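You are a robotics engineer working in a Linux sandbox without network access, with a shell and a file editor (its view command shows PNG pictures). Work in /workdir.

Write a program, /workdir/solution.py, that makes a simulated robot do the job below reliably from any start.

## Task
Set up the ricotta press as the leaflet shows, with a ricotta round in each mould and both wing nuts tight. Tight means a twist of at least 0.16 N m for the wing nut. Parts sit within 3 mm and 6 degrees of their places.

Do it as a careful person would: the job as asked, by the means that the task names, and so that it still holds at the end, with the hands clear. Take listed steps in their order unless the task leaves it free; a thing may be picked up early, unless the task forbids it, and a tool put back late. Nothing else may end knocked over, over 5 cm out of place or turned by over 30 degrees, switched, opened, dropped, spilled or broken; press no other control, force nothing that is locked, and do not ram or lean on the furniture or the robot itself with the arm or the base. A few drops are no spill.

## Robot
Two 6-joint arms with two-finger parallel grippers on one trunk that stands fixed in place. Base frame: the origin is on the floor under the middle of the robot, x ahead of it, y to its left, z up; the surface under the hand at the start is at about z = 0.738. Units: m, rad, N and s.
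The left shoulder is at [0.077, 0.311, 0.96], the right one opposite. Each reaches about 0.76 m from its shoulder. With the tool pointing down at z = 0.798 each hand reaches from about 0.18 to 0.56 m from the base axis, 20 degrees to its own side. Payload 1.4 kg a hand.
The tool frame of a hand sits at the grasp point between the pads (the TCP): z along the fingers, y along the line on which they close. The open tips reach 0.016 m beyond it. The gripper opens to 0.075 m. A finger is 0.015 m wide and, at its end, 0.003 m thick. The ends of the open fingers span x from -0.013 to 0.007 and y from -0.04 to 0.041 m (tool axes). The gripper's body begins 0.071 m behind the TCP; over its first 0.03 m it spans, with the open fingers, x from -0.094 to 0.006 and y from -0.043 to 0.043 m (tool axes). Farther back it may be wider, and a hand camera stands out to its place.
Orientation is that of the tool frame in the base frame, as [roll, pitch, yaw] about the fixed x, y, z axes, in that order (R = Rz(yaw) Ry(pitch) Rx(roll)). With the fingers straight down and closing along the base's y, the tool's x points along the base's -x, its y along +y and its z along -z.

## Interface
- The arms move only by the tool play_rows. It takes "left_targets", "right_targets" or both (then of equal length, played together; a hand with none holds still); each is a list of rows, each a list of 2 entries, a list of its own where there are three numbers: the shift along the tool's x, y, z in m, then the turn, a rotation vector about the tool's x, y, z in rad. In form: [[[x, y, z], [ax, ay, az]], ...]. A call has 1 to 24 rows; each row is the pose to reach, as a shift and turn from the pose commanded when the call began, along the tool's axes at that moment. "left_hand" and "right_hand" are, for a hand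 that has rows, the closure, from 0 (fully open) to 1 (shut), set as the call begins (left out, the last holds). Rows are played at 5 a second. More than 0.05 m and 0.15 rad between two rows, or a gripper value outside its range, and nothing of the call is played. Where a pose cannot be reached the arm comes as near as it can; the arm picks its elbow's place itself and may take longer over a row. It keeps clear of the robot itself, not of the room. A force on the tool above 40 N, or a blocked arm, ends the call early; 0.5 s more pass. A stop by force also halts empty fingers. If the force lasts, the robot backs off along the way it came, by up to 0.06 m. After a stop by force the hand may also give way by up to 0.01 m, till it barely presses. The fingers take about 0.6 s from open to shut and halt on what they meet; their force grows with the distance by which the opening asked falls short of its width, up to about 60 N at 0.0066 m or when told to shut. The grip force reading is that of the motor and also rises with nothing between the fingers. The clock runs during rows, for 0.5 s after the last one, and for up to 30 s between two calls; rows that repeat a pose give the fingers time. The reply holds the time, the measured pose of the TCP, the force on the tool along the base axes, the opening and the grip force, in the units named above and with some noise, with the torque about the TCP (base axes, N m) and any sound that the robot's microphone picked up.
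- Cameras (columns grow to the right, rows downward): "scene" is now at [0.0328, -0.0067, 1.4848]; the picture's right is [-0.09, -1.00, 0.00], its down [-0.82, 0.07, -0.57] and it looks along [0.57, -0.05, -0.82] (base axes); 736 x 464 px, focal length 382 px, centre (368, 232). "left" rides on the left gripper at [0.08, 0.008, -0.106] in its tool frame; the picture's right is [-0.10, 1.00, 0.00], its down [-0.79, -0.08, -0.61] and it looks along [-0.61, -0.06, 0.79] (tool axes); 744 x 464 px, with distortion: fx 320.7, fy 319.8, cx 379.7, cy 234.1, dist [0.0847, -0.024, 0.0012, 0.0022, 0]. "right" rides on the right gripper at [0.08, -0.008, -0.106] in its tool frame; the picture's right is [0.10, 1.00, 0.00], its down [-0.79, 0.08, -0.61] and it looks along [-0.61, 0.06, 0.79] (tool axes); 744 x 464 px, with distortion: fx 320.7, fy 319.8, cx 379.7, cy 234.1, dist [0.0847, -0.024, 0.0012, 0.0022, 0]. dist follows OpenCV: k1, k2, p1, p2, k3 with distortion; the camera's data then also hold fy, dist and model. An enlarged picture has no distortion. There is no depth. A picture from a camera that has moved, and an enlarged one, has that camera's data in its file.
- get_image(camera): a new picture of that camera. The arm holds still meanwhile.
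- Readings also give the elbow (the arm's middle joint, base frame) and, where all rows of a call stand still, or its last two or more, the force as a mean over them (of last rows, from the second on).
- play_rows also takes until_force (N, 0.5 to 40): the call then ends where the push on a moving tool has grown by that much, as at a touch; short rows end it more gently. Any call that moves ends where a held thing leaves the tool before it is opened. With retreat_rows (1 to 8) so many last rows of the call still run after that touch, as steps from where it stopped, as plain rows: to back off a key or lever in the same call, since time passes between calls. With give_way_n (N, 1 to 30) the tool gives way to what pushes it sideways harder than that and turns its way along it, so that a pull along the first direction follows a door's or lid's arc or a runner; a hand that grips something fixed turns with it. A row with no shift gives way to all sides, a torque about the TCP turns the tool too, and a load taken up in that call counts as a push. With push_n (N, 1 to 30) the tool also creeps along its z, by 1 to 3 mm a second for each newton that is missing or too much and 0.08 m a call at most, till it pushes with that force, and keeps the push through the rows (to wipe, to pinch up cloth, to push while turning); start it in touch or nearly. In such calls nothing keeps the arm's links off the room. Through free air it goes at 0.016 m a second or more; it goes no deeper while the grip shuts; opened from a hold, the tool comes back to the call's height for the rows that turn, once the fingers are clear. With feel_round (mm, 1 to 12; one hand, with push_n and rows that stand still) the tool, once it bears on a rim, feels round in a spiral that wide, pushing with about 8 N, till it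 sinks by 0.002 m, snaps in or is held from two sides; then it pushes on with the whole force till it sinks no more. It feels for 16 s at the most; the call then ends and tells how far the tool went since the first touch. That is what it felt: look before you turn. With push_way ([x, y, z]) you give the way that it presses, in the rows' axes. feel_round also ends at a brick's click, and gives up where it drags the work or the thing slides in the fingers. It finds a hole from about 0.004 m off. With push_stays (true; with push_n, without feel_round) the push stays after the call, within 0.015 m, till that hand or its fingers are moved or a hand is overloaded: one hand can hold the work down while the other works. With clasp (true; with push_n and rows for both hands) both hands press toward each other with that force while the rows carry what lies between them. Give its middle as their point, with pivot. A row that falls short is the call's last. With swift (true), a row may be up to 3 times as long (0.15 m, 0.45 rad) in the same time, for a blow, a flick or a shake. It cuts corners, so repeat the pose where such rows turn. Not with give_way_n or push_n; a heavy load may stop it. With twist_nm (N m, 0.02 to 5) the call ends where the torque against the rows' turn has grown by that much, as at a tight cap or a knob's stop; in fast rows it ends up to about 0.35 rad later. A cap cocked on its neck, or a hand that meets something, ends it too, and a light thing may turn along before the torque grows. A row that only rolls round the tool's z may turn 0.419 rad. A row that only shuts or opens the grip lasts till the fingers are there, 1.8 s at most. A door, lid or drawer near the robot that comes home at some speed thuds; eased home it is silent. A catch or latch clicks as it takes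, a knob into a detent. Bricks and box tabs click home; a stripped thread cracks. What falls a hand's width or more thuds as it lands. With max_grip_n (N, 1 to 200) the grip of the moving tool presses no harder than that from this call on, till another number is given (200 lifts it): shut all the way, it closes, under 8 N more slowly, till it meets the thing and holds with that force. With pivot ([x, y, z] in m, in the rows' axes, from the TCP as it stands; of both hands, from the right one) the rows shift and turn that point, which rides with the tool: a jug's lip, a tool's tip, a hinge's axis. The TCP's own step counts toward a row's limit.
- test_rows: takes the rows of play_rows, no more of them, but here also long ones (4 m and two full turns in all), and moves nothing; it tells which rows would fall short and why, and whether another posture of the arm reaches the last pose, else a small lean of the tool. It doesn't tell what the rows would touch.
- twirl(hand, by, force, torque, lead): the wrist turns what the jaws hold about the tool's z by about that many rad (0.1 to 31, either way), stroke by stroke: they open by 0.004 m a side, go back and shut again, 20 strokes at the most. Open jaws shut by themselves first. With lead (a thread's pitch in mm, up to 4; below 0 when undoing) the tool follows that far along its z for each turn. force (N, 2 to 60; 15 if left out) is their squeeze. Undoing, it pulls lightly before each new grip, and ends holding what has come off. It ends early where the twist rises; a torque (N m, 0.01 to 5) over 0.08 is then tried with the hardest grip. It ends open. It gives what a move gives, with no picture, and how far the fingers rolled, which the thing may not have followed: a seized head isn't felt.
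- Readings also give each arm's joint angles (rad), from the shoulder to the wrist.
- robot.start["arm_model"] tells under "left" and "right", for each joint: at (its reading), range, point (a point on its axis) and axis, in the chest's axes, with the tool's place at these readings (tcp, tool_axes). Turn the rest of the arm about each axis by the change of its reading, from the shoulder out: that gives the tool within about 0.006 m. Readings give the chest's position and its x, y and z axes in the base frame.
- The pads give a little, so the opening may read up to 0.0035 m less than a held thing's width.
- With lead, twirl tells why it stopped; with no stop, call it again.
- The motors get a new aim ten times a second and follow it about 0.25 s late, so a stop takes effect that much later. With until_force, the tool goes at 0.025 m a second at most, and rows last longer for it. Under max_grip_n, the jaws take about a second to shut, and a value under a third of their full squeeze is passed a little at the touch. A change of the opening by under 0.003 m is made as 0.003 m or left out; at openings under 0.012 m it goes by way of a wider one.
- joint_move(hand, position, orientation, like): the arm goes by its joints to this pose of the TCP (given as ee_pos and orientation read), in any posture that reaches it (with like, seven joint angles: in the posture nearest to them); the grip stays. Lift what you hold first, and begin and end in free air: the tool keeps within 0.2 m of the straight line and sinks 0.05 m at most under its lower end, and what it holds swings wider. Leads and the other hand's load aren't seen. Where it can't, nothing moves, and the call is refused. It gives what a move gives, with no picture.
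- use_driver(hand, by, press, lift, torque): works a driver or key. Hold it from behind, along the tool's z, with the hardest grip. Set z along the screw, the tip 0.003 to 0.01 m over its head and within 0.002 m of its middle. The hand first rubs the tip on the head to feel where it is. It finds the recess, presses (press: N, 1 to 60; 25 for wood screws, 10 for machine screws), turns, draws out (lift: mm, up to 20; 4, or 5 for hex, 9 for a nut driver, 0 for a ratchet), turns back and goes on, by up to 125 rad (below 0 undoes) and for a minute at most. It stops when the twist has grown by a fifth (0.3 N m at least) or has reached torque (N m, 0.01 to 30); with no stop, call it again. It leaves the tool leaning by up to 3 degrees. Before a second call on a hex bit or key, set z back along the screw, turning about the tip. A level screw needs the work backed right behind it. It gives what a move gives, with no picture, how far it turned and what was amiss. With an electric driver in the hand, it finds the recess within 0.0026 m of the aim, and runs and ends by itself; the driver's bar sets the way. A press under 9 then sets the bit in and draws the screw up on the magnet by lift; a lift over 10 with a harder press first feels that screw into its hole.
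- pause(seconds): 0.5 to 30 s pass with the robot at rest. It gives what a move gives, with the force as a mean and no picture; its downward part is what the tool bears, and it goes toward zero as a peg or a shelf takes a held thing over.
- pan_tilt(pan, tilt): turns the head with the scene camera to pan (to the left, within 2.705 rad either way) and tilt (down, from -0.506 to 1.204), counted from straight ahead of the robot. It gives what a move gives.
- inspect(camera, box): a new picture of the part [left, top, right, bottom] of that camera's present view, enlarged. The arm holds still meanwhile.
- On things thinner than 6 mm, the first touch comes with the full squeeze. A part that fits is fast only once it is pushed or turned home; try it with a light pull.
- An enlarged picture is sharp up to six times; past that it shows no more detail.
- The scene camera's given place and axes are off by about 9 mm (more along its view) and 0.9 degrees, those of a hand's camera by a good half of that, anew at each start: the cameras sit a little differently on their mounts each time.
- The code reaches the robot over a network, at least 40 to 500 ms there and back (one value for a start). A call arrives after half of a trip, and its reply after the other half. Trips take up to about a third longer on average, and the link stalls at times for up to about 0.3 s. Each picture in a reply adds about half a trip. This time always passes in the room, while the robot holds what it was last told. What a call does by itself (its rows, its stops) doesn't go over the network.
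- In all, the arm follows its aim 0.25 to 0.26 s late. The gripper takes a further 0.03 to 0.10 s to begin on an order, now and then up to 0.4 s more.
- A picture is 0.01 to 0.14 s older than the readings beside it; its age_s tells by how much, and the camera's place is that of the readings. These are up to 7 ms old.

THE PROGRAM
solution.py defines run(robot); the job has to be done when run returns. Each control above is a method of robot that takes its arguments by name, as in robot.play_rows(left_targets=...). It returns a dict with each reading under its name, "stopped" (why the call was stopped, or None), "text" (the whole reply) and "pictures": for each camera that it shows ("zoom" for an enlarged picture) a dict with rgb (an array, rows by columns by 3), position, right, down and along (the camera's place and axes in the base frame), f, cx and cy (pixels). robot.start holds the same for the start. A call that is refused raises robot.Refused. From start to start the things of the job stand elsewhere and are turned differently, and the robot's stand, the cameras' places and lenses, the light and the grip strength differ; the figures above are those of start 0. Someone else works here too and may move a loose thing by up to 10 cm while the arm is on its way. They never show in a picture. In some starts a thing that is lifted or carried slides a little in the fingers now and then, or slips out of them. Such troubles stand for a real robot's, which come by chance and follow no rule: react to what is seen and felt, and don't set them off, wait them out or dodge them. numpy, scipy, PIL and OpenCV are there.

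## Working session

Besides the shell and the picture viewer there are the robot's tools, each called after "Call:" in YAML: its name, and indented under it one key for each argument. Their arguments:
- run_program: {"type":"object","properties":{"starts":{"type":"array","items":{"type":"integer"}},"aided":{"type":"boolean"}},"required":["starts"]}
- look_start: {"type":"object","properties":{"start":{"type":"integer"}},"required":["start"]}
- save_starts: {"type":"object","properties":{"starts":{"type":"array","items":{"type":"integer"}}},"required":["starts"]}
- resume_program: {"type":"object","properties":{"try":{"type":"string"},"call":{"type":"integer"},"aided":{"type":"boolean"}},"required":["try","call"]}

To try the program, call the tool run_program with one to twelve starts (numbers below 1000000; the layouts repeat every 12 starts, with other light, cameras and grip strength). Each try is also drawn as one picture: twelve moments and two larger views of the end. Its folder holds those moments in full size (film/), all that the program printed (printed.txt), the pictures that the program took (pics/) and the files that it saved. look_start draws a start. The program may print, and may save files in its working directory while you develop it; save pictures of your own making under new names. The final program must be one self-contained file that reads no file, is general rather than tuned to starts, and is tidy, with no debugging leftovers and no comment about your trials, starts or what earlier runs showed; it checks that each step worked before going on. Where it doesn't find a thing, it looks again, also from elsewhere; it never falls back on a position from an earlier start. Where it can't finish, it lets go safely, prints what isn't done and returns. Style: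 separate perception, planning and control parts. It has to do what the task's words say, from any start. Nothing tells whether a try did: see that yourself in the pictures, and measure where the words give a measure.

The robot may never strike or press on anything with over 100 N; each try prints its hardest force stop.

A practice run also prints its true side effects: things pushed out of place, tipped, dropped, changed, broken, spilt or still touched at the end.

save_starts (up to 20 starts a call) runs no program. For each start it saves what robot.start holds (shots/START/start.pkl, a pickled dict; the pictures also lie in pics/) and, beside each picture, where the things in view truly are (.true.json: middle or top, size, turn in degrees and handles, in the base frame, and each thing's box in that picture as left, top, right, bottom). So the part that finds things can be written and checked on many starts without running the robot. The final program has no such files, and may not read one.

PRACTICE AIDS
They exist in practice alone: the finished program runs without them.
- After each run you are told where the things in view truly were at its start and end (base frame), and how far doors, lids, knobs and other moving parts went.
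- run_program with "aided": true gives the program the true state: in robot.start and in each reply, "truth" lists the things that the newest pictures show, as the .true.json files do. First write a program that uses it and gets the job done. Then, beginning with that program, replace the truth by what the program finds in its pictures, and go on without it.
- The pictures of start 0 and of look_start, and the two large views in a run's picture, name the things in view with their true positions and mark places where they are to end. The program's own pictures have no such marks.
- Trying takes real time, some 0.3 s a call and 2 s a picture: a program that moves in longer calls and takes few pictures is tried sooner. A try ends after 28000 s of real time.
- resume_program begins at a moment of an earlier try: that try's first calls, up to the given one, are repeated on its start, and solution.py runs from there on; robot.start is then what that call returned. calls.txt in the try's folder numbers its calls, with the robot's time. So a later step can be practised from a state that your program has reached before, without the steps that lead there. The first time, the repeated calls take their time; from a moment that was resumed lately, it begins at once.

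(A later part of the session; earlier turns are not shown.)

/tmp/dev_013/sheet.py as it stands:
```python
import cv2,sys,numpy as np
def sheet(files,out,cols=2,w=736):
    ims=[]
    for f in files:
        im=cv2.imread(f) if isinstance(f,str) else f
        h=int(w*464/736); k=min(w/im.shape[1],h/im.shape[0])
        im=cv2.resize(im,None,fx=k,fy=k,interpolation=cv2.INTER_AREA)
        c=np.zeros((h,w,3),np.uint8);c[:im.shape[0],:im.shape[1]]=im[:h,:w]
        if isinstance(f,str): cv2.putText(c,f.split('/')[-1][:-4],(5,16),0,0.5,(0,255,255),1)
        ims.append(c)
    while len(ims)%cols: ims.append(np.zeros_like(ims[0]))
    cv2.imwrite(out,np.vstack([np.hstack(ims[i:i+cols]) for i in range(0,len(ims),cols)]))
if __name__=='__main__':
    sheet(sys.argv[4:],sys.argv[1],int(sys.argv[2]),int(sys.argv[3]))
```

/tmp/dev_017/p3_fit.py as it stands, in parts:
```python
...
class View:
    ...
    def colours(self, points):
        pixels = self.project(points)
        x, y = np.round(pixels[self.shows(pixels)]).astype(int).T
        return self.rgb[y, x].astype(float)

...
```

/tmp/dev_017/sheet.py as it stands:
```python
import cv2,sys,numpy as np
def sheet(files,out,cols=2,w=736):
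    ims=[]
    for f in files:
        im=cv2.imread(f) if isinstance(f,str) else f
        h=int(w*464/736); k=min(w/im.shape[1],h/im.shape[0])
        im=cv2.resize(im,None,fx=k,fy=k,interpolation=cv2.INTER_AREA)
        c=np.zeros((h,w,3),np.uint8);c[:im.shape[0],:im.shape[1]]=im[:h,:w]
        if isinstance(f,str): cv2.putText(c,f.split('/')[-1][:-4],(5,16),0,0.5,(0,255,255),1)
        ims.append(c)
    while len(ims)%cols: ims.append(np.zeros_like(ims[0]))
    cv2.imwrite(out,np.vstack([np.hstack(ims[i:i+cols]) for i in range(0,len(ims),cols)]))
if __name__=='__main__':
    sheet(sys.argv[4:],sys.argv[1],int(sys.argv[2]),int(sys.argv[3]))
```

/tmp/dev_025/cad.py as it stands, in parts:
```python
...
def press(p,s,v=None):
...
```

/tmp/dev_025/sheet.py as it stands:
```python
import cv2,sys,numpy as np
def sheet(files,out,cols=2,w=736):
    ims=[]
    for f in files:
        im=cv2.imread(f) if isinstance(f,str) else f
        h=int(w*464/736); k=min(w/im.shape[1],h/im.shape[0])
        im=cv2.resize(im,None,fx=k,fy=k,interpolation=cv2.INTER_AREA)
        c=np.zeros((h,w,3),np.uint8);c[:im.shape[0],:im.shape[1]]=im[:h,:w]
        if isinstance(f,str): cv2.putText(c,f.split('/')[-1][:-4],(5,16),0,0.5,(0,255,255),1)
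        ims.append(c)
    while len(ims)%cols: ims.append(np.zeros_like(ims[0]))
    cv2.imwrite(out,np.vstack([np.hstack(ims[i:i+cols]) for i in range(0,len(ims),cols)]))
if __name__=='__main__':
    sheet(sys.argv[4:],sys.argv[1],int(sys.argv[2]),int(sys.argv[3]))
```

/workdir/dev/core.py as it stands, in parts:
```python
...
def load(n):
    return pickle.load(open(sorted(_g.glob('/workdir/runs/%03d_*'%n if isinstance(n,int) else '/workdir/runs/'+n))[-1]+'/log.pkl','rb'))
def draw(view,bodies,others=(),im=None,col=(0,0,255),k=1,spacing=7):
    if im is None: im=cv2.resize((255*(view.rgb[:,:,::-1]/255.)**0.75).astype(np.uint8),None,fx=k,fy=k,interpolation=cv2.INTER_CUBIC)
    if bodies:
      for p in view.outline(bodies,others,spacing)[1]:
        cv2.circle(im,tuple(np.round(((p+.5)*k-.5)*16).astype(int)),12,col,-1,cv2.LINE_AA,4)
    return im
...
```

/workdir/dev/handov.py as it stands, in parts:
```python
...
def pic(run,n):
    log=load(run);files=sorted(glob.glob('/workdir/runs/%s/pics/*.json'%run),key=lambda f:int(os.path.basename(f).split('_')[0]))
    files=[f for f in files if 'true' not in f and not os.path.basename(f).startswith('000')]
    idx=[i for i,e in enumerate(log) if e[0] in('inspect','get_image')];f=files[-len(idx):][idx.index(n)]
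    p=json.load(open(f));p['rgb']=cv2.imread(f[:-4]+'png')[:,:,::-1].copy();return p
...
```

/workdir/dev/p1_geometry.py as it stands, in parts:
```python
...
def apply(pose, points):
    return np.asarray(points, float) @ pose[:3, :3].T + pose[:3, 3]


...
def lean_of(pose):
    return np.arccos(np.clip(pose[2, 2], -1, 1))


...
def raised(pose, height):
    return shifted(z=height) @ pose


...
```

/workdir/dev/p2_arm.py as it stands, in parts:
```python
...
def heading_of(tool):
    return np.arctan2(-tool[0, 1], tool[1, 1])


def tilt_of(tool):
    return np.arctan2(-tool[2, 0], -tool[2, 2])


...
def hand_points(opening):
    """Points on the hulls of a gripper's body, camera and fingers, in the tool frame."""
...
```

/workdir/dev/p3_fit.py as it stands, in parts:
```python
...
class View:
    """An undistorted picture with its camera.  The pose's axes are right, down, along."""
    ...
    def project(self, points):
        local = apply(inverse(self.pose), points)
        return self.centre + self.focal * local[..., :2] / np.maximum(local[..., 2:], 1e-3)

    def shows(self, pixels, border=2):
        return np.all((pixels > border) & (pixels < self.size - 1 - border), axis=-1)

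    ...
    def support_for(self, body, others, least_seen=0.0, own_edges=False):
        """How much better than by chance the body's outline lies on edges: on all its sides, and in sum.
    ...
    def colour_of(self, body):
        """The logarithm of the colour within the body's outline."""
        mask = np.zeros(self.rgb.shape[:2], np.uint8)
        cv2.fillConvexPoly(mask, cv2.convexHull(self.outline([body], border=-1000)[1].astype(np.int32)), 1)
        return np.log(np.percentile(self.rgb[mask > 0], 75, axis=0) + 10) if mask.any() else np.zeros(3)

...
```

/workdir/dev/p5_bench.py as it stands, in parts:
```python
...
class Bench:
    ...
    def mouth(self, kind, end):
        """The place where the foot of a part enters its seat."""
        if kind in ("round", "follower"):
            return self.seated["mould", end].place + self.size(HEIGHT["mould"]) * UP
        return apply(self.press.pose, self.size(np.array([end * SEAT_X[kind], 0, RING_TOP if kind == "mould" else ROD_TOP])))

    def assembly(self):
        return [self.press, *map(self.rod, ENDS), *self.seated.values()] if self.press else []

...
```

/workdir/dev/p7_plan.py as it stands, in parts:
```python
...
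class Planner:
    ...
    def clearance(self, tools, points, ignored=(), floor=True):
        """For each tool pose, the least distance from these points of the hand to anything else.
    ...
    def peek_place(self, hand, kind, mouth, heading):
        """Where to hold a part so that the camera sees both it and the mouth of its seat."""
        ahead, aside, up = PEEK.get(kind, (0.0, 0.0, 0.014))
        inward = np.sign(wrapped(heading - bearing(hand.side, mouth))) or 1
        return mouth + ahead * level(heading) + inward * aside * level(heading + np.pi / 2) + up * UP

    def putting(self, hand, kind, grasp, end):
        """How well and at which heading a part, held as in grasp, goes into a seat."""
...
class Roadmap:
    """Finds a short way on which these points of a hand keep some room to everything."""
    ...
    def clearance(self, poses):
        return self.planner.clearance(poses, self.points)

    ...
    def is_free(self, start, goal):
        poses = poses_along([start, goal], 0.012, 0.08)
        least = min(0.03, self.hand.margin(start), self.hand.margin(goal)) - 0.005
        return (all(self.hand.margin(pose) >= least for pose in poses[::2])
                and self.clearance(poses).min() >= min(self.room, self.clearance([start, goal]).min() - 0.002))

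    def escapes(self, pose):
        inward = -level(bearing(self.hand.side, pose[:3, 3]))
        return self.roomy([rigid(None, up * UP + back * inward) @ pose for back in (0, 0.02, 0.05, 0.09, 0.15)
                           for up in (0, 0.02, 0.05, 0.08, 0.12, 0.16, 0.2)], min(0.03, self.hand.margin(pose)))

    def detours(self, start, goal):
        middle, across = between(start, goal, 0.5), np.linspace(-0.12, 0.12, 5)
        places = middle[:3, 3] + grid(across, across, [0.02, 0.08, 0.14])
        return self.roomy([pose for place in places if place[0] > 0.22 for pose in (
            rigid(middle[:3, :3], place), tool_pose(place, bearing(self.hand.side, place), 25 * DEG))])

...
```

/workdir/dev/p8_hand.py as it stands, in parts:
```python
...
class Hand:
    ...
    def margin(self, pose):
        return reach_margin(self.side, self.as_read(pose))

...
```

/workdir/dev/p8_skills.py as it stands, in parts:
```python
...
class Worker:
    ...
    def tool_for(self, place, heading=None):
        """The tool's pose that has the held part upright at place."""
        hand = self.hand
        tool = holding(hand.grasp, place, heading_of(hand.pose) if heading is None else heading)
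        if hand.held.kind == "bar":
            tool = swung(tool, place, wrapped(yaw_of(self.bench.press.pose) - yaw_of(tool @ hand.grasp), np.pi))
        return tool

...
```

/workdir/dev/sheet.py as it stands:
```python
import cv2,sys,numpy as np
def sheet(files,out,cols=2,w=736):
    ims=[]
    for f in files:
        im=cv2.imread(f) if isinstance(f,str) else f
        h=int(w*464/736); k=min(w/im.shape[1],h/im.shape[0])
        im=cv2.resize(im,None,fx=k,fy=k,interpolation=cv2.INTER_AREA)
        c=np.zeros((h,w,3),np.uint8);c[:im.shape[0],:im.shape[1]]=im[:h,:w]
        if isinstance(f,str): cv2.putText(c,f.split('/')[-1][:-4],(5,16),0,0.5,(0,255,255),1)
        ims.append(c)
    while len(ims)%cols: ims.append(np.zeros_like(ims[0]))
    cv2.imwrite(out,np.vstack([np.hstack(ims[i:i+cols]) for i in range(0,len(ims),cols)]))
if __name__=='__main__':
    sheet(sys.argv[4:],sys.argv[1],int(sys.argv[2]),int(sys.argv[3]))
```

```bash
cd /workdir && cat dev/core.py dev/handov.py dev/falltest.py | cut -c1-260; ls runs/031_start199/pics | awk -F_ '$1>=608 && $1<=621' | grep png | tr '\n' ' '
```

```text
import glob as _g, pickle, sys, os
for _f in sorted(_g.glob('/workdir/dev/p[0-9]_*.py')):
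    exec(compile(open(_f).read(),_f,'exec'))
np.set_printoptions(precision=4,suppress=True,linewidth=170)
from sheet import sheet
def load(n):
    return pickle.load(open(sorted(_g.glob('/workdir/runs/%03d_*'%n if isinstance(n,int) else '/workdir/runs/'+n))[-1]+'/log.pkl','rb'))
def draw(view,bodies,others=(),im=None,col=(0,0,255),k=1,spacing=7):
    if im is None: im=cv2.resize((255*(view.rgb[:,:,::-1]/255.)**0.75).astype(np.uint8),None,fx=k,fy=k,interpolation=cv2.INTER_CUBIC)
    if bodies:
      for p in view.outline(bodies,others,spacing)[1]:
        cv2.circle(im,tuple(np.round(((p+.5)*k-.5)*16).astype(int)),12,col,-1,cv2.LINE_AA,4)
    return im
Planner.snags=[]
import sys,glob;sys.path.insert(0,'/workdir/dev')
from core import *
import json
def rd(d,s): return rigid(Rotation.from_euler('xyz',d[s+'_orientation']).as_matrix(),d[s+'_ee_pos'])
def pic(run,n):
    log=load(run);files=sorted(glob.glob('/workdir/runs/%s/pics/*.json'%run),key=lambda f:int(os.path.basename(f).split('_')[0]))
    files=[f for f in files if 'true' not in f and not os.path.basename(f).startswith('000')]
    idx=[i for i,e in enumerate(log) if e[0] in('inspect','get_image')];f=files[-len(idx):][idx.index(n)]
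    p=json.load(open(f));p['rgb']=cv2.imread(f[:-4]+'png')[:,:,::-1].copy();return p
if __name__=='__main__':
  r='025_start150';n=178
  f=[f for f in pickle.load(open('/workdir/runs/'+r+'/fits.pkl','rb')) if f['n']==n][0];v=View(pic(r,n));v.pose=f['pose'];T=f['screens'][0].pose;op=load(r)[n-1][2]['left_opening']
  im=cv2.resize((255*(v.rgb[:,:,::-1]/255.)**0.5).astype(np.uint8),None,fx=2,fy=2)
  P=hand_points(op);P=P[(P[:,2]>-.08)&(P[:,1]>0)]
  for p in v.project(apply(T,P)): cv2.circle(im,tuple((2*p).astype(int)),3,(0,0,255),-1)
  for p in v.project(apply(T,[[-.078,.051,-.044],[-.078,-.051,-.044]])): cv2.circle(im,tuple((2*p).astype(int)),6,(0,255,0),-1)
  cv2.imwrite('/tmp/s.jpg',im[300:])
import sys;sys.path.insert(0,'/workdir/dev')
from dbg import *
import glob,time
from multiprocessing import Pool
cv2.setNumThreads(1)
class L:
    def __init__(s,M,tiles): s.M=[View(p) for p in M];s.tiles=tiles
    def call(s,n,camera,box):
        w=s.M[-1];k=w.size[0]/(box[2]-box[0]);f=w.focal*k;c=(w.centre-box[:2])*k
        for t in s.tiles:
            if abs(t.focal-f)<8 and norm(t.centre-c)<12: return {'pictures':{'zoom':dict(rgb=t.rgb,f=t.focal,cx=t.centre[0],cy=t.centre[1],position=w.eye,right=w.pose[:3,0],down=w.pose[:3,1],along=w.pose[:3,2])}}
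        im=np.zeros_like(w.rgb)
        for v in [w,*s.M[:-1]]:
            a=f/v.focal;A=np.array([[a,0,c[0]-a*v.centre[0]],[0,a,c[1]-a*v.centre[1]]])
            x=cv2.warpAffine(np.ascontiguousarray(v.rgb),A,tuple(w.size),flags=cv2.INTER_CUBIC,borderMode=cv2.BORDER_REPLICATE);m=cv2.warpAffine(np.ones(v.rgb.shape[:2],np.uint8),A,tuple(w.size))>0
            if v is not w and m.sum()>100: x=np.clip(x*(im[m].mean()/x[m].mean()),0,255)
            im[m]=x[m]
        return {'pictures':{'zoom':dict(rgb=im,f=f,cx=c[0],cy=c[1],position=w.eye,right=w.pose[:3,0],down=w.pose[:3,1],along=w.pose[:3,2])}}
def job(md):
    tag=md[-3:];D=pickle.load(open('/workdir/runs/018_start%s/drops.pkl'%tag,'rb'))[-1];b=pickle.loads(D['bench']);res=[]
    M=pickle.load(open(md+'/mosaic.pkl','rb'));cam=Camera(L(M,[v for v,_ in D['tiles']]),'scene',M[-1])
    T={tuple(t['centre']):t for v,T in D['tiles'] for t in T if t['name'] in NAME}
    pr=[t for t in T.values() if t['name']=='press base'][0];off=b.press.place-(np.array([*pr['centre'][:2],pr['foot_top_z'][0]])+level(pr['yaw']*DEG+np.pi/2)*.0068)
    last=[0];ims=[]
    def view_of(p): last[0]=cam.enlarge(apply(inverse(cam.wide.pose),p));return last[0]
    F=PartFinder(b,view_of,[np.array([.49,y,b.table+TRAY_FLOOR]) for y in(.36,0,-.36)],.24,{});b.shapes=part_shapes(b.scale);b.loose=[];real=F.identify
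    def near(p): return min(T.values(),key=lambda t:norm(t['centre']+off-b.middle(p)))
    def ident(kind,place):
        sc,p,col=real(kind,place);t=near(p);d=norm(t['centre']+off-b.middle(p));ok=d<.022 and NAME[t['name']]==kind
        res.append((kind,ok,'%.2f'%sc+'[%.1f]'%norm(col-F.colours.get(kind,col))+('(%d/%d)'%(lean_of(p.pose)/DEG,t['tilt']) if ok and (t['tilt']>2 or lean_of(p.pose)>.01) else '' if ok or d>.022 else NAME[t['name']][0])))
        if (not ok or abs(lean_of(p.pose)/DEG-t['tilt'])%180>20) and sc>.28:
            c=last[0].project(b.middle(p));im=cv2.getRectSubPix(draw(last[0],[p]),(200,200),(float(c[0]),float(c[1])));cv2.putText(im,'%s %s %.2f'%(tag,kind,sc),(3,15),0,.5,(0,255,255),1);ims.append(im)
        return sc,p,col
    F.identify=ident;t0=time.time()
    for fallen in (0,1):
        for kind in F.EDGE_HEIGHT: F.find(kind,len(b.open_seats(kind))-sum(p.kind==kind for p in b.loose)+(len(sys.argv)>1),fallen)
    print(tag,flush=True,*['t',round(time.time()-t0),'missed',[(NAME[t['name']],t['tilt']) for t in T.values() if t['centre'][2]>.5 and t is not pr and not any(near(p) is t and p.kind==NAME[t['name']] for p in b.loose)]])
    return res,ims
out=Pool(2).map(job,[os.path.dirname(f) for f in sorted(glob.glob('/workdir/runs/*/mosaic.pkl'))]);res=sum((o[0] for o in out),[]);ims=sum((o[1] for o in out),[])
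for k in HEIGHT:
    for ok in (1,0): print(k,'TRUE' if ok else 'false',' '.join(sorted([r[2] for r in res if r[0]==k and r[1]==ok],reverse=True)[:14]))
if ims:
    while len(ims)%7: ims.append(ims[0]*0)
    cv2.imwrite('/tmp/s.png',np.vstack([np.hstack(ims[i:i+7]) for i in range(0,min(len(ims),21),7)]))
611_zoom.png 614_zoom.png 617_zoom.png 619_zoom.png 620_zoom.png 
```

```bash
cd /workdir && cat > /tmp/ph.py <<'E'
import sys; sys.path.insert(0,'/workdir/dev')
from handov import *
import dbg
ims=[]
for r,ck,ns in (('031_start199','ck_620_ready',range(615,621)),('031_start173','ck_676_ready',range(674,677))):
  j=pickle.load(open('/workdir/runs/%s/%s.pkl'%(r,ck),'rb'));b=j.bench
  print([(e['centre'],e['yaw'],e['tilt']) for e in load(r)[ns[-1]][2]['truth'] if 'nut' in e['name']])
  for n in ns:
    v=View(pic(r,n));ims.append(cv2.resize(draw(v,b.loose,b.assembly()),(552,348)))
    for p in b.loose:
        if v.shows(v.project(p.place),60): print(n,p.kind,p.place,round(lean_of(p.pose)/DEG),v.support_for(p,b.assembly()),v.colour_of(p),j.colours[p.kind])
cv2.imwrite('/tmp/a.png',np.vstack([np.hstack(ims[i:i+3]) for i in(0,3,6)]))
E
python3 /tmp/ph.py
```

```text
[([0.384, -0.381, 0.748], -90.0, 0), ([0.317, -0.382, 0.748], -90.0, 0)]
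616 spacer [ 0.5374 -0.3958  0.7178] 0 (0.6476267175610321, 25.084522886345624) [4.0254 3.989  4.0073] [4.0431 3.9703 3.989 ]
616 nut [ 0.3228 -0.4008  0.7186] 0 (0.4950618509237999, 22.874681261567755) [4.6347 4.5799 4.6347] [4.5951 4.5218 4.5643]
616 nut [ 0.3918 -0.4009  0.7186] 0 (0.48498172620405217, 20.243788592465528) [4.5747 4.585  4.6728] [4.5951 4.5218 4.5643]
617 spacer [ 0.5374 -0.3958  0.7178] 0 (0.5983849353319938, 51.937084591491825) [4.0431 3.989  4.0073] [4.0431 3.9703 3.989 ]
618 spacer [0.2593 0.2201 0.7296] 103 (0.4133743793679394, 22.92140671534836) [4.2047 4.0431 3.8501] [4.0431 3.9703 3.989 ]
619 nut [ 0.3228 -0.4008  0.7186] 0 (0.49712480865729297, 53.44288774288554) [4.6347 4.5539 4.6052] [4.5951 4.5218 4.5643]
619 nut [ 0.3918 -0.4009  0.7186] 0 (0.46501537746980204, 46.1962646313518) [4.6052 4.5433 4.625 ] [4.5951 4.5218 4.5643]
620 nut [ 0.3228 -0.4008  0.7186] 0 (0.4576317599775397, 47.99345760088218) [4.6444 4.5643 4.5951] [4.5951 4.5218 4.5643]
620 nut [ 0.3918 -0.4009  0.7186] 0 (0.46820044235562946, 45.27017742501298) [4.6052 4.5433 4.6151] [4.5951 4.5218 4.5643]
[([0.422, -0.184, 0.745], -94.0, 24), ([0.367, -0.299, 0.747], -90.0, 0)]
674 nut [ 0.3677 -0.3003  0.7533] 0 (0.4133218989950547, 16.305417590070615) [4.6052 4.5951 4.6634] [4.6728 4.6444 4.6444]
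674 nut [ 0.4232 -0.1906  0.7519] 22 (0.3163933502756793, 9.965041408795507) [4.7916 4.6444 4.5901] [4.6728 4.6444 4.6444]
675 nut [ 0.3677 -0.3003  0.7533] 0 (0.4264636697418201, 29.22115700720805) [4.6347 4.6052 4.6151] [4.6728 4.6444 4.6444]
675 nut [ 0.4232 -0.1906  0.7519] 22 (0.34762932567213184, 21.88282467648202) [4.7875 4.6052 4.5326] [4.6728 4.6444 4.6444]
676 nut [ 0.3677 -0.3003  0.7533] 0 (0.41926021297963395, 28.5368331847776) [4.6347 4.6052 4.6151] [4.6728 4.6444 4.6444]
676 nut [ 0.4232 -0.1906  0.7519] 22 (0.3357868343899828, 22.434722418539366) [4.7875 4.5951 4.5326] [4.6728 4.6444 4.6444]
```

View /tmp/a.png

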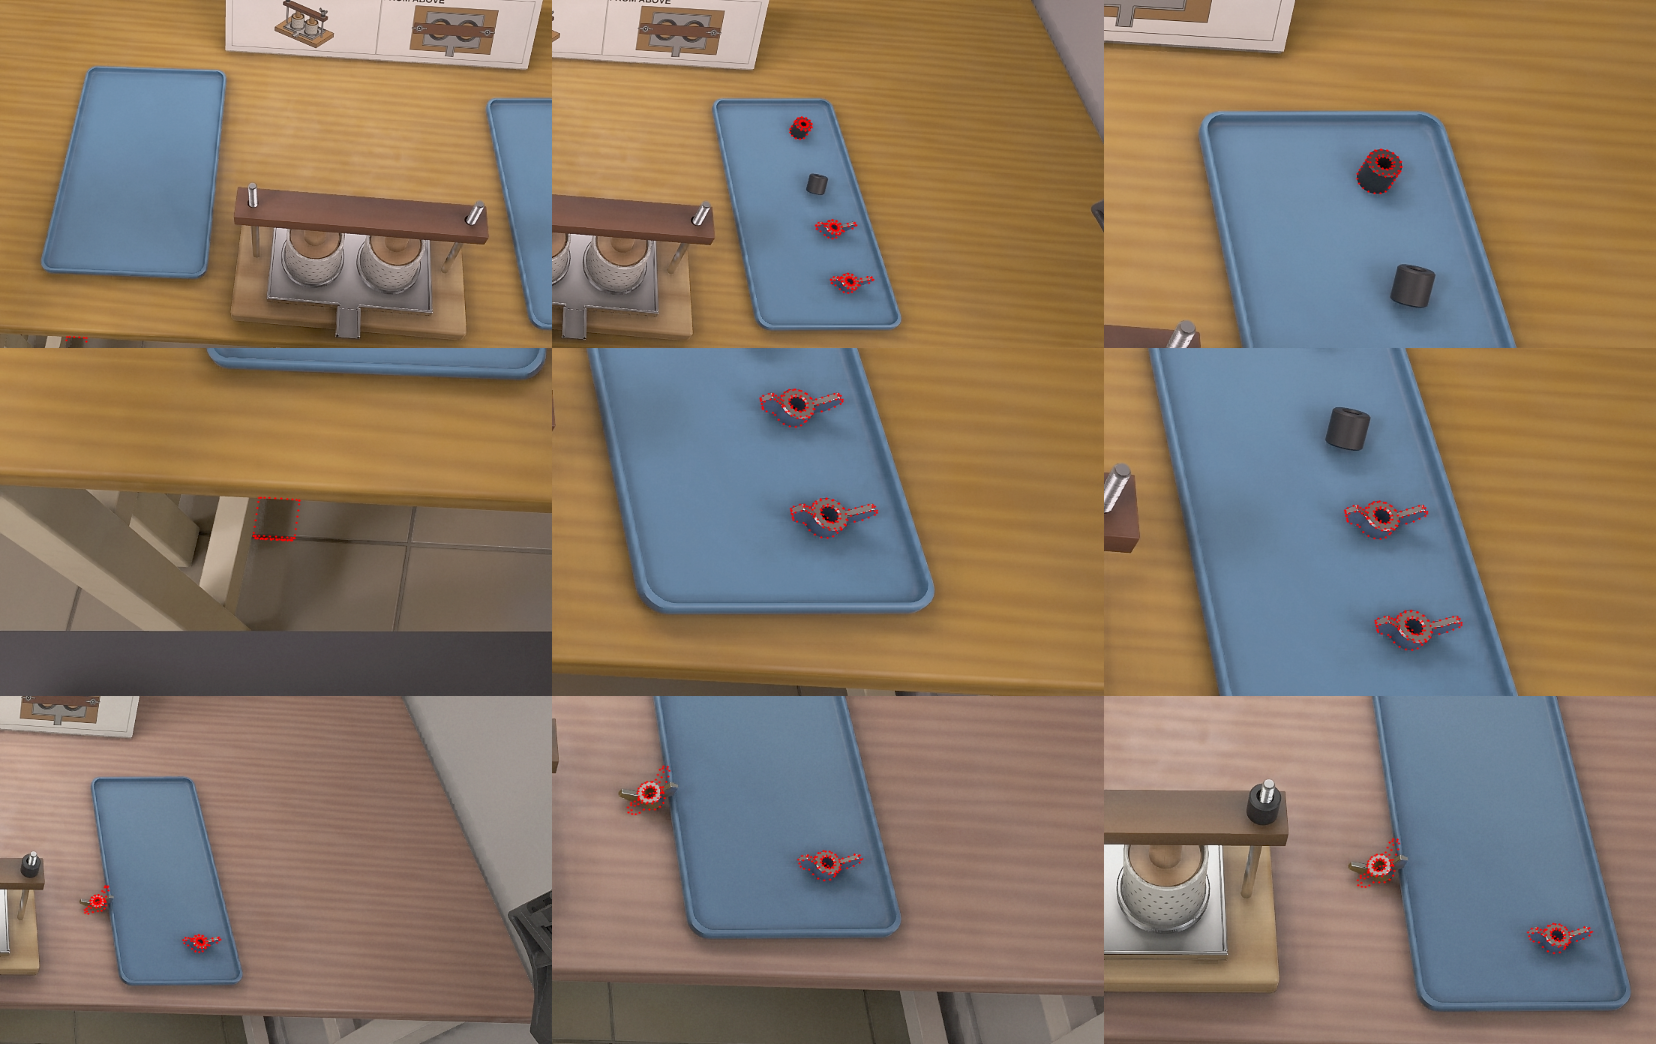

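```bash
cd /workdir && cat > /tmp/nw.py <<'E'
import sys; sys.path.insert(0,'/workdir/dev')
from handov import *
import dbg,time
j=pickle.load(open('/workdir/runs/031_start173/ck_135_trouble.pkl','rb'));b=j.bench;w=j.workers[0];h=w.hand;P=j.planner
worth,heading=P.putting(h,'mould',h.grasp,1)
goal=raised(w.tool_for(P.peek_place(h,'mould',b.mouth('mould',1),heading),heading),.008)
pts=np.vstack([hand_points(h.opening),apply(h.grasp,h.held.shape.points)])
for n,p in(('start',h.pose),('goal',goal)): print(n,p[:3,3],heading_of(p)/DEG,tilt_of(p)/DEG,h.margin(p),P.clearance([p],pts))
print(worth,h.doubt,b.press.place,[(x.kind,x.place) for x in b.loose])
for room in (.03,.018,.008):
    R=Roadmap(P,h,pts,room+h.doubt[0]);t=time.time();print(room,len(R.escapes(h.pose)),len(R.escapes(goal)),len(R.detours(h.pose,goal)),R.way(h.pose,goal) is not None,time.time()-t)
    print([R.is_free(h.pose,e) for e in R.escapes(h.pose)].count(True),[R.is_free(e,goal) for e in R.escapes(goal)].count(True))
E
python3 /tmp/nw.py; /tmp/S 031_start173 135 200 150 | head -20
```

```text
start [0.5603 0.205  0.8884] -15.059817158349382 46.392493722136656 1.0266305821577333 [0.0518]
goal [0.3928 0.0427 0.8494] 52.483348891827006 46.68007895304263 0.19060719227459533 [0.018]
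0.4420597253193413 [0.008  0.0262] [0.3937 0.0052 0.7493] [('mould', array([0.628 , 0.2897, 0.7533])), ('round', array([0.5384, 0.1917, 0.7506])), ('round', array([0.5379, 0.2899, 0.7506])), ('bar', array([ 0.4673, -0.2389,  0.7541])), ('follower', array([0.445 , 0.2884, 0.7523])), ('follower', array([0.4455, 0.1906, 0.7523])), ('spacer', array([ 0.5693, -0.3009,  0.7526])), ('spacer', array([ 0.5038, -0.3008,  0.7526])), ('nut', array([ 0.4328, -0.3003,  0.7533])), ('nut', array([ 0.3677, -0.3002,  0.7533]))]
0.03 35 5 90 False 0.8946425914764404
35 0
0.018 35 9 102 True 3.7595980167388916
35 1
0.008 35 20 111 False 4.052459239959717
35 7
 135 TROUBLE there is no free way for the left arm ['work', 'install', 'put', 'approach_press', 'way_to']
 156 parts ['m', 'r', 'r', 'b', 'f', 'f', 's', 's', 'n', 'n'] 2 166
 156 >> put -1
 174 sink foot-mouth [2.6 -2.3 -1.6] z/s 33.8 strain [-2.8 1.9 -9.6] F [-2.1 3.5 3.2]
 177 sink foot-mouth [3.8 -5. -0.8] z/s 34.6 strain [-3.7 4. -9.2] F [-0.3 0.2 2.1]
 180 sink foot-mouth [5.1 -4.2 -1.1] z/s 34.4 strain [-4.9 3.4 -8.3] F [0.2 0.3 0.6]
 195 sink foot-mouth [-0.6 -1. -2.2] z/s 33.2 strain [-1.7 2. -9.6] F [-1.9 2.8 5. ]
 198 sink foot-mouth [2.4 -3.8 -1.4] z/s 34.0 strain [-4.4 4.2 -9.2] F [0. 0.7 0.8]
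```

```bash
cd /workdir && /tmp/L 031_start173 156 256 140 | grep -v "truth\|parts"; python3 dev/sheet.py /tmp/a.png 3 560 $(ls runs/031_start173/fit/0{16,17,18,19,20,21,22,23,24}*.jpg | head -9)
```

```text
 156 >> work
 156 >> install mould
 156 >> put -1
 156 >> approach_press
 159 fit locate press 3 sc 0.55 n 418 cost 0.8 [ 0.4 -5.4 3.1] [-1.3 -1.1 -1.1]
 161 settle [ 1.1 -1.8 5.2] [-0.6 -0.9 -0.2]
 162 fit locate press 3 sc 0.55 n 315 cost 0.1 [-0.9 -1.7 0.3] [0.1 0.1 0.1]
 164 settle [ 1.5 -0.1 2.4] [-0. -0.4 -0.2]
 165 fit weigh_up_grasp mould 1 sc 0.51 n 439 cost 1.4 [-0.4 0.9 0.3] [ 2.2 1. -0. ]
 165 fit locate press 3 sc 0.59 n 568 cost 0.2 [ 0.6 -0.2 0.1] [-0.2 -0.4 0.2]
 166 settle [-0.4 0.3 -0.7] [-0.1 0.2 -0.1]
 174 sink foot-mouth [ 2.6 -2.3 -1.6] z/s 33.8 strain [-2.8 1.9 -9.6] F [-2.1 3.5 3.2]
 177 sink foot-mouth [ 3.8 -5. -0.8] z/s 34.6 strain [-3.7 4. -9.2] F [-0.3 0.2 2.1]
 180 sink foot-mouth [ 5.1 -4.2 -1.1] z/s 34.4 strain [-4.9 3.4 -8.3] F [0.2 0.3 0.6]
 183 fit weigh_up_grasp mould 1 sc 0.58 n 489 cost 0.1 [-0. -0.2 0. ] [ 0.1 0.5 -0. ]
 184 settle [ 0.4 -0.4 2.1] [-0. -0.3 0.3]
 185 fit weigh_up_grasp mould 1 sc 0.56 n 432 cost 0.3 [ 0.1 0.5 -0.2] [-0. -0.3 -0. ]
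 185 fit locate press 3 sc 0.58 n 580 cost 0.0 [ 0.5 -0.4 -0.2] [-0. -0. 0.]
 187 settle [-0.6 -0.4 -0.2] [-0.2 -0.1 0. ]
 195 sink foot-mouth [-0.6 -1. -2.2] z/s 33.2 strain [-1.7 2. -9.6] F [-1.9 2.8 5. ]
 198 sink foot-mouth [ 2.4 -3.8 -1.4] z/s 34.0 strain [-4.4 4.2 -9.2] F [0. 0.7 0.8]
 201 sink foot-mouth [ 3.3 -4.8 -1.2] z/s 34.2 strain [-5.1 5.2 -8.7] F [-1. 0.3 2. ]
 204 fit weigh_up_grasp mould 1 sc 0.57 n 484 cost 0.3 [-0.7 0.2 0.5] [-0.3 0.6 0. ]
 205 settle [ 0.1 -0.8 3.6] [-0. -0.1 0. ]
 206 fit weigh_up_grasp mould 1 sc 0.58 n 421 cost 0.4 [-0.1 -0.5 0.3] [ 0. -0. 0.1]
 206 fit locate press 3 sc 0.58 n 589 cost 0.0 [-0.3 -0.1 0.3] [ 0. 0. -0.]
 210 settle [-2.5 1.4 -2.1] [ 0.1 0.4 -0. ]
 218 sink foot-mouth [-0.7 0.1 -3.6] z/s 31.8 strain [-0.4 0.7 -8.8] F [-2.3 4. 4.1]
 222 sink foot-mouth [ 0.2 -1.6 -4.3] z/s 31.1 strain [ -1.1 2.1 -10.3] F [-1.9 2.9 3.2]
 225 sink foot-mouth [ 0.4 -1.6 -4.2] z/s 31.2 strain [-1.3 2.2 -8.6] F [-1.6 2.2 2.6]
 228 fit weigh_up_grasp mould 1 sc 0.58 n 488 cost 3.3 [-0.1 2.2 -3.9] [ 1.4 -0.2 -0.1]
 230 settle [-0.5 1.1 -1.2] [0.1 0.1 0.1]
 231 fit weigh_up_grasp mould 1 sc 0.61 n 447 cost 0.7 [0.2 0.6 0.3] [ 0. 0.1 -0.1]
 231 fit locate press 3 sc 0.58 n 531 cost 0.0 [ 0.9 0.4 -0. ] [-0.1 -0.1 -0. ]
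 235 settle [ 1.6 -0.6 3.3] [-0.3 -0.2 -0.1]
 242 sink foot-mouth [ 0.4 0.3 -1.8] z/s 33.6 strain [ -4.1 2.2 -11. ] F [-0.4 1.6 2.6]
 246 sink foot-mouth [-0.9 1. -4.3] z/s 31.0 strain [-2.9 1.6 -8.5] F [ 0.2 -0.7 -0.5]
 250 sink foot-mouth [ 0.1 1.5 -6.9] z/s 28.3 strain [-3.9 1.2 -8.4] F [-0.9 -0.5 -1. ]
 250 >> release -1
 254 fit locate press 4 sc 0.51 n 401 cost 1.5 [-1.2 4.3 1.7] [1.4 0.7 0.9]
 255 fit judge_seat mould 1 sc 0.61 n 409 cost 0.5 [ 0.5 -1.6 0.5] [-1.7 -0.6 -0. ]
 255 judge mould seated [-40. -0.2 26.3] 0 true [([-40.0, 7.0, 26.0], 0)]
 255 >> install mould
 255 choose left [628. 290. 753.] lean 0 end 1 [-0. 24.]
 255 >> takels: cannot access 'runs/031_start173/fit/017*.jpg': No such file or directory
ls: cannot access 'runs/031_start173/fit/019*.jpg': No such file or directory
ls: cannot access 'runs/031_start173/fit/021*.jpg': No such file or directory
ls: cannot access 'runs/031_start173/fit/024*.jpg': No such file or directory
```

View /tmp/a.png

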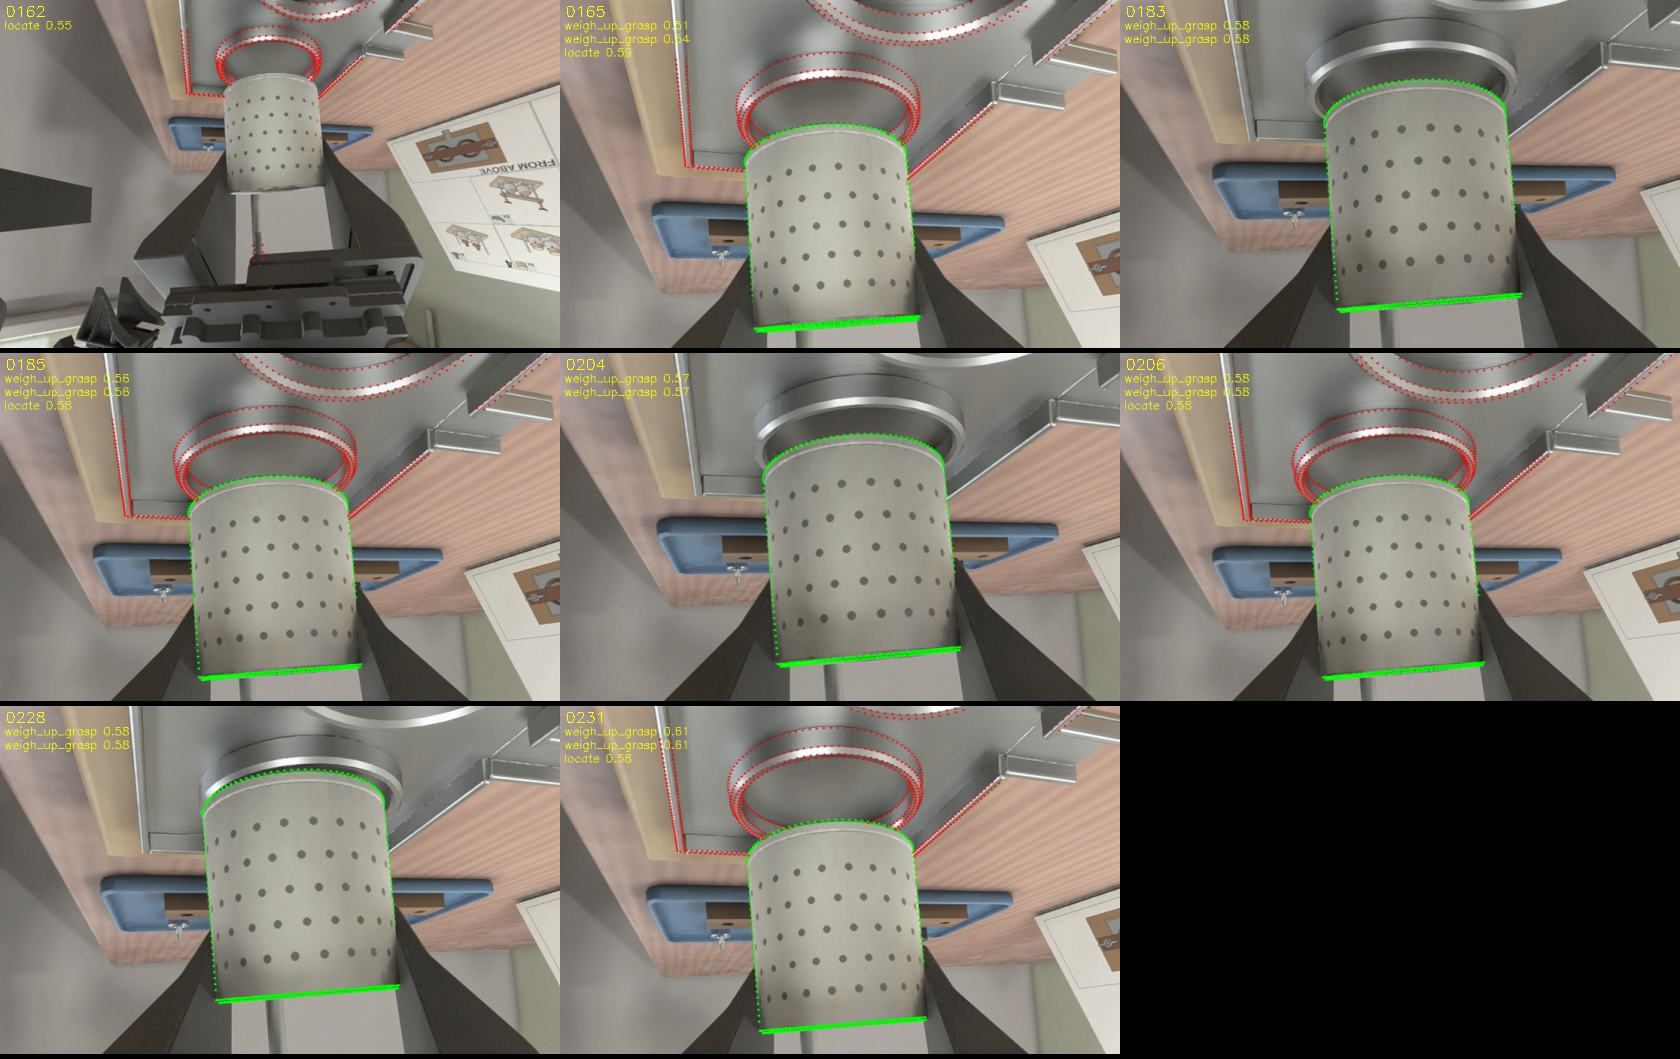

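```bash
cd /workdir && cat > /tmp/sk.py <<'E'
import glob,re,collections,numpy as np,sys
S=collections.defaultdict(list)
for f in sorted(sum((glob.glob('/workdir/runs/%s_start*/dbg.txt'%r) for r in sys.argv[1:]),[])):
    cur=None
    for l in open(f):
        if '>> install' in l: kind=l.split()[-1]
        if '>> put' in l: cur=[];S[kind].append((f.split('/')[-2][:3]+'/'+f.split('/')[-2][-3:],l.split()[0],cur))
        if 'sink foot' in l: cur.append([float(x) for x in re.findall(r'-?[\d.]+',l.split('foot-mouth')[1])[:3]])
for k,v in S.items():
    print(k,sorted(collections.Counter(len(x[2]) for x in v).items()))
    for r,n,c in v:
        if len(c)>(3 if k!='nut' else 4): print('   ',r,n,' '.join('(%.0f,%.0f,%.0f)'%tuple(x) for x in c[:12]))
E
python3 /tmp/sk.py 026 030 031
```

```text
mould [(0, 2), (1, 41), (2, 11), (3, 3), (4, 3), (5, 5), (12, 1)]
    026/161 145 (2,-1,1) (6,-4,0) (6,-5,0) (-0,0,-7)
    030/186 164 (1,-1,1) (1,0,-1) (1,2,0) (0,-1,-9)
    030/187 276 (-0,0,3) (1,-1,1) (2,0,-1) (3,-2,-1) (0,-0,-6)
    030/190 97 (2,-2,1) (1,-2,-1) (2,-3,-1) (1,0,-2) (1,-0,-8)
    030/190 165 (0,-0,2) (1,-0,-3) (1,-1,-4) (2,-1,-2) (0,-1,-10)
    030/191 296 (2,-2,1) (3,-2,-2) (2,-2,-3) (1,-1,-5) (2,-2,-8)
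    031/173 156 (3,-2,-2) (4,-5,-1) (5,-4,-1) (-1,-1,-2) (2,-4,-1) (3,-5,-1) (-1,0,-4) (0,-2,-4) (0,-2,-4) (0,0,-2) (-1,1,-4) (0,2,-7)
    031/176 270 (0,-0,3) (-1,0,-1) (-0,-1,-6) (-0,-1,-8)
    031/198 195 (1,-2,3) (-0,-1,-2) (1,-2,-2) (0,-1,-2) (0,-1,-9)
round [(1, 44), (2, 13), (3, 3), (5, 2), (7, 1), (8, 1)]
    026/167 306 (1,-2,-4) (3,-1,-2) (2,1,-6) (2,-0,-6) (2,-0,-8) (2,-0,-9) (3,-0,-8) (0,-1,-25)
    030/182 213 (-1,-0,-0) (-0,-1,-2) (-1,-1,-6) (-1,-1,-8) (-1,-2,-24)
    031/179 246 (0,0,0) (0,-1,-5) (-1,1,-13) (-0,-1,-18) (-2,1,-24)
    031/197 286 (0,-1,-13) (1,-0,-14) (0,-0,-15) (1,-1,-17) (-1,0,-17) (-1,0,-17) (1,-0,-21)
follower [(1, 54), (2, 6), (3, 3), (8, 1)]
    030/182 315 (-0,-0,2) (-0,0,0) (-0,-1,-2) (-1,0,-4) (-0,-0,-6) (-0,-0,-7) (-1,-1,-8) (0,-1,-13)
bar [(1, 23), (2, 2), (3, 4), (5, 3)]
    026/156 372 (1,-0,0) (1,2,0) (2,1,1) (1,-0,-32) (1,1,-48)
    026/158 387 (2,2,-5) (4,2,-4) (3,2,-5) (-0,-0,0) (-1,-1,-54)
    026/166 345 (-0,0,-1) (0,1,-1) (0,2,-1) (1,1,-34) (1,1,-51)
spacer [(0, 1), (1, 45), (2, 11), (3, 3), (4, 2), (5, 1), (11, 1)]
    026/158 463 (1,1,-0) (1,3,-24) (1,3,-26) (2,4,-36)
    030/193 475 (1,0,-0) (1,3,0) (-0,1,2) (-1,1,0) (-0,0,-35)
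    031/179 675 (-0,0,-1) (-2,-0,-1) (-1,-1,-1) (2,1,-44)
    031/198 644 (0,0,2) (0,-0,0) (0,-0,0) (-0,-0,0) (0,1,3) (-0,1,3) (1,0,2) (1,1,0) (-0,2,1) (-0,2,1) (1,1,13)
nut [(0, 1), (2, 56), (3, 1), (5, 1), (6, 1), (7, 1)]
    026/163 618 (-0,1,-5) (0,1,-5) (1,3,0) (-1,2,-5) (-0,1,-5)
    026/167 686 (1,0,2) (-1,-0,-7) (-1,-0,-6) (-1,0,-7) (0,0,-8) (-0,1,-8) (1,1,-8)
    030/185 555 (2,2,5) (-2,-1,-13) (0,1,-14) (2,2,-13) (1,1,0) (2,2,-6)
```

```bash
cd /workdir && /tmp/L 031_start198 625 780 130 | grep -v "truth\|settle\|>> work\|>> appr" | head -70; python3 dev/sheet.py /tmp/a.png 3 500 $(ls runs/031_start198/fit/*.jpg | awk -F/ '$4>"0636" && $4<"0780"' | sed -n '1p;2p;5p;6p;8p;9p;11p;12p;$p')
```

```text
 631 parts ['s', 's90', 'n', 'n'] 2 245
 631 >> install spacer
 631 choose right [ 583. -301. 738.] lean 91 end 1 [13. 46.]
 631 >> take
 635 fit locate spacer 2 sc 0.58 n 209 cost 0.4 [ 2.1 -4.2 2.2] [-0.9 -0.2 -0.9]
 635 fit pinpoint spacer 1 sc 0.59 n 110 cost 0.1 [-1.4 -0.6 0.6] [-0.2 0.8 -0.6]
 637 fit locate spacer 2 sc 0.59 n 212 cost 0.2 [-1.2 -0.4 0.8] [-0.2 -0.3 -0.1]
 637 fit pinpoint spacer 1 sc 0.60 n 125 cost 0.0 [ 0.2 0. -0.2] [-0.1 0.4 0. ]
 640 close_in [-1.1 0.6 -1.7] strain [ 0.9 1.5 -1.7]
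 642 took spacer width 20.7 expected 21.2 true [np.float64(21.0)] grasp [ -3.4 0. 25.2 -101. 101.1 -41.8]
 644 fit weigh_up_grasp spacer 1 sc 0.60 n 282 cost 0.1 [-0.5 -0.1 0. ] [-0.1 0.5 0.3]
 644 >> put 1
 647 fit locate press 10 sc 0.67 n 184 cost 1.3 [-3.5 2.7 -1.6] [1.5 0.4 1. ]
 650 fit locate press 10 sc 0.65 n 147 cost 14.6 [-0.2 -8.5 2.1] [-3.7 0.8 0.5]
 652 fit weigh_up_grasp spacer 1 sc 0.75 n 250 cost 0.5 [0.4 0.3 0.1] [ 0.1 -0.1 -0.1]
 652 fit locate press 10 sc 0.56 n 115 cost 4.1 [-3.1 7. -4.8] [ 2. 0.5 -0.1]
 653 fit pinpoint rod 1 sc 0.51 n 26 cost 14.9 [-3.1 -3.4 -0. ] [-0. 0.1 0. ]
 662 sink foot-mouth [0.2 0.1 2.5] z/s 176.9 strain [-1.5 0.2 -8.7] F [0.7 0.3 2.1]
 666 sink foot-mouth [ 0.1 -0.2 0.3] z/s 174.9 strain [-1.2 0.8 -8.4] F [ 0.8 -1.1 1.2]
 669 sink foot-mouth [ 0. -0.2 0.5] z/s 175.1 strain [-1.1 0.8 -8.7] F [-0.4 -0.8 1.1]
 672 sink foot-mouth [-0.1 -0.1 0.5] z/s 175.0 strain [-1. 0.8 -8.4] F [-0.5 0.9 0.8]
 675 fit weigh_up_grasp spacer 1 sc 0.83 n 291 cost 18.5 [ 1.4 -2.2 0.7] [-12.7 -7.8 0.3]
 677 fit weigh_up_grasp spacer 1 sc 0.84 n 222 cost 0.4 [-0.3 -0.3 -0. ] [-0.1 -0. 0.1]
 677 fit locate press 10 sc 0.38 n 119 cost 16.5 [-24.1 1.2 11. ] [-0.2 2.1 0.1]
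 678 fit pinpoint rod 1 sc 0.00 n 0 cost 0.0 [0. 0. 0.] [0. 0. 0.]
 686 sink foot-mouth [0.3 0.9 2.7] z/s 177.2 strain [-1.3 -1.2 -8.5] F [0.8 0. 2.2]
 689 sink foot-mouth [-0. 1.2 3.4] z/s 177.8 strain [-1.2 -2.3 -8.3] F [3.4 0.9 2.6]
 693 sink foot-mouth [0.8 0.4 2.4] z/s 176.9 strain [ -3.2 -2.7 -10.1] F [ 2.2 -0.3 2.1]
 696 fit weigh_up_grasp spacer 1 sc 0.83 n 265 cost 0.1 [ 0.1 0.3 -0. ] [-0.1 0.2 -0.1]
 698 fit weigh_up_grasp spacer 1 sc 0.84 n 221 cost 0.2 [ 0. 0.2 -0.4] [-0. 0. -0.]
 698 fit locate press 10 sc 0.75 n 33 cost 17.6 [25. -3.3 -0.1] [-0.2 -2. -0.8]
 699 fit pinpoint rod 1 sc 0.00 n 0 cost 0.0 [0. 0. 0.] [0. 0. 0.]
 710 sink foot-mouth [0.9 0.9 0.5] z/s 175.1 strain [-1.1 -0.8 -9.2] F [ 1.2 -0.9 2. ]
 713 sink foot-mouth [-0. 1.8 0.6] z/s 175.2 strain [-0.3 -1.6 -8.1] F [ 3.1 -0.1 2. ]
 716 sink foot-mouth [-0. 2. 0.6] z/s 175.2 strain [-0.3 -1.8 -8.4] F [-0.2 0.2 0.9]
 719 fit weigh_up_grasp spacer 1 sc 0.82 n 266 cost 0.2 [ 0.3 -0.3 0.4] [-1.1 -0.5 0. ]
 721 fit weigh_up_grasp spacer 1 sc 0.83 n 221 cost 0.0 [-0.1 0. -0.2] [0. 0. 0.]
 721 fit locate press 10 sc 0.37 n 122 cost 20.1 [-28.1 -0.2 -8.3] [-1. 2.1 1.2]
 722 fit pinpoint rod 1 sc 0.00 n 0 cost 0.0 [0. 0. 0.] [0. 0. 0.]
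 730 sink foot-mouth [ 1.4 1. 12.9] z/s 186.7 strain [ -5.2 -6. -16.9] F [4.9 0.2 8.9]
 730 TROUBLE the hand meets something on the way to the spacer's seat ['work', 'install', 'put', 'lower_into']
 737 fit follow_press press 10 sc 0.61 n 1138 cost 2.0 [-0. 0.6 2.7] [ 0. -0.7 0.4]
 737 press [395. -55. 723.] 86 scale 1.062 [('press', [0.376, -0.063, 0.827], -94.0, 0)]
 744 parts ['s', 'n', 'n'] 2 247
 744 >> install spacer
 744 >> set_down
 750 bears right p [ 311.1 -495.7 755.2] ori [ 0.6 24.5 -93.9] strain [ -0.3 0.1 -13.8] [-0.7 -0. 0.3] F [-0.4 -1. 6.4] M [ 0.09 0
 756 fit follow_press press 10 sc 0.60 n 1152 cost 2.1 [-1.3 0.2 2.8] [ 0. -0.7 0. ]
 756 press [395. -55. 723.] 86 scale 1.062 [('press', [0.376, -0.063, 0.827], -94.0, 0)]
 764 parts ['s', 's', 'n', 'n'] 2 242
 764 >> install spacer
 764 choose right [ 283. -486. 722.] lean 0 end 1 [-45. 20.]
 764 >> take
 768 fit locate spacer 1 sc 0.72 n 87 cost 9.2 [ 34. -18.6 11.1] [-1.9 -2.6 0.1]
 768 fit pinpoint spacer 1 sc 0.73 n 87 cost 0.0 [ 0.1 -0.1 -0.1] [-0. -0.1 0. ]
 768 fit pinpoint spacer 1 sc 0.73 n 87 cost 0.0 [ 0. -0. -0.] [-0. -0. 0.]
 773 fit locate spacer 1 sc 0.72 n 107 cost 0.2 [-1.5 0.8 1. ] [-0. -0.3 -0. ]
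 773 fit pinpoint spacer 1 sc 0.72 n 107 cost 0.0 [-0. 0. 0.] [-0. -0. -0.]
 773 fit pinpoint spacer 1 sc 0.72 n 107 cost 0.0 [-0. 0. 0.] [-0. -0. -0.]
 776 close_in [ -0.9 -1.2 -29.8] strain [0. 0. 0.]
 778 TROUBLE the fingers did not close on the spacer ['work', 'install', 'fetch', 'take']
```

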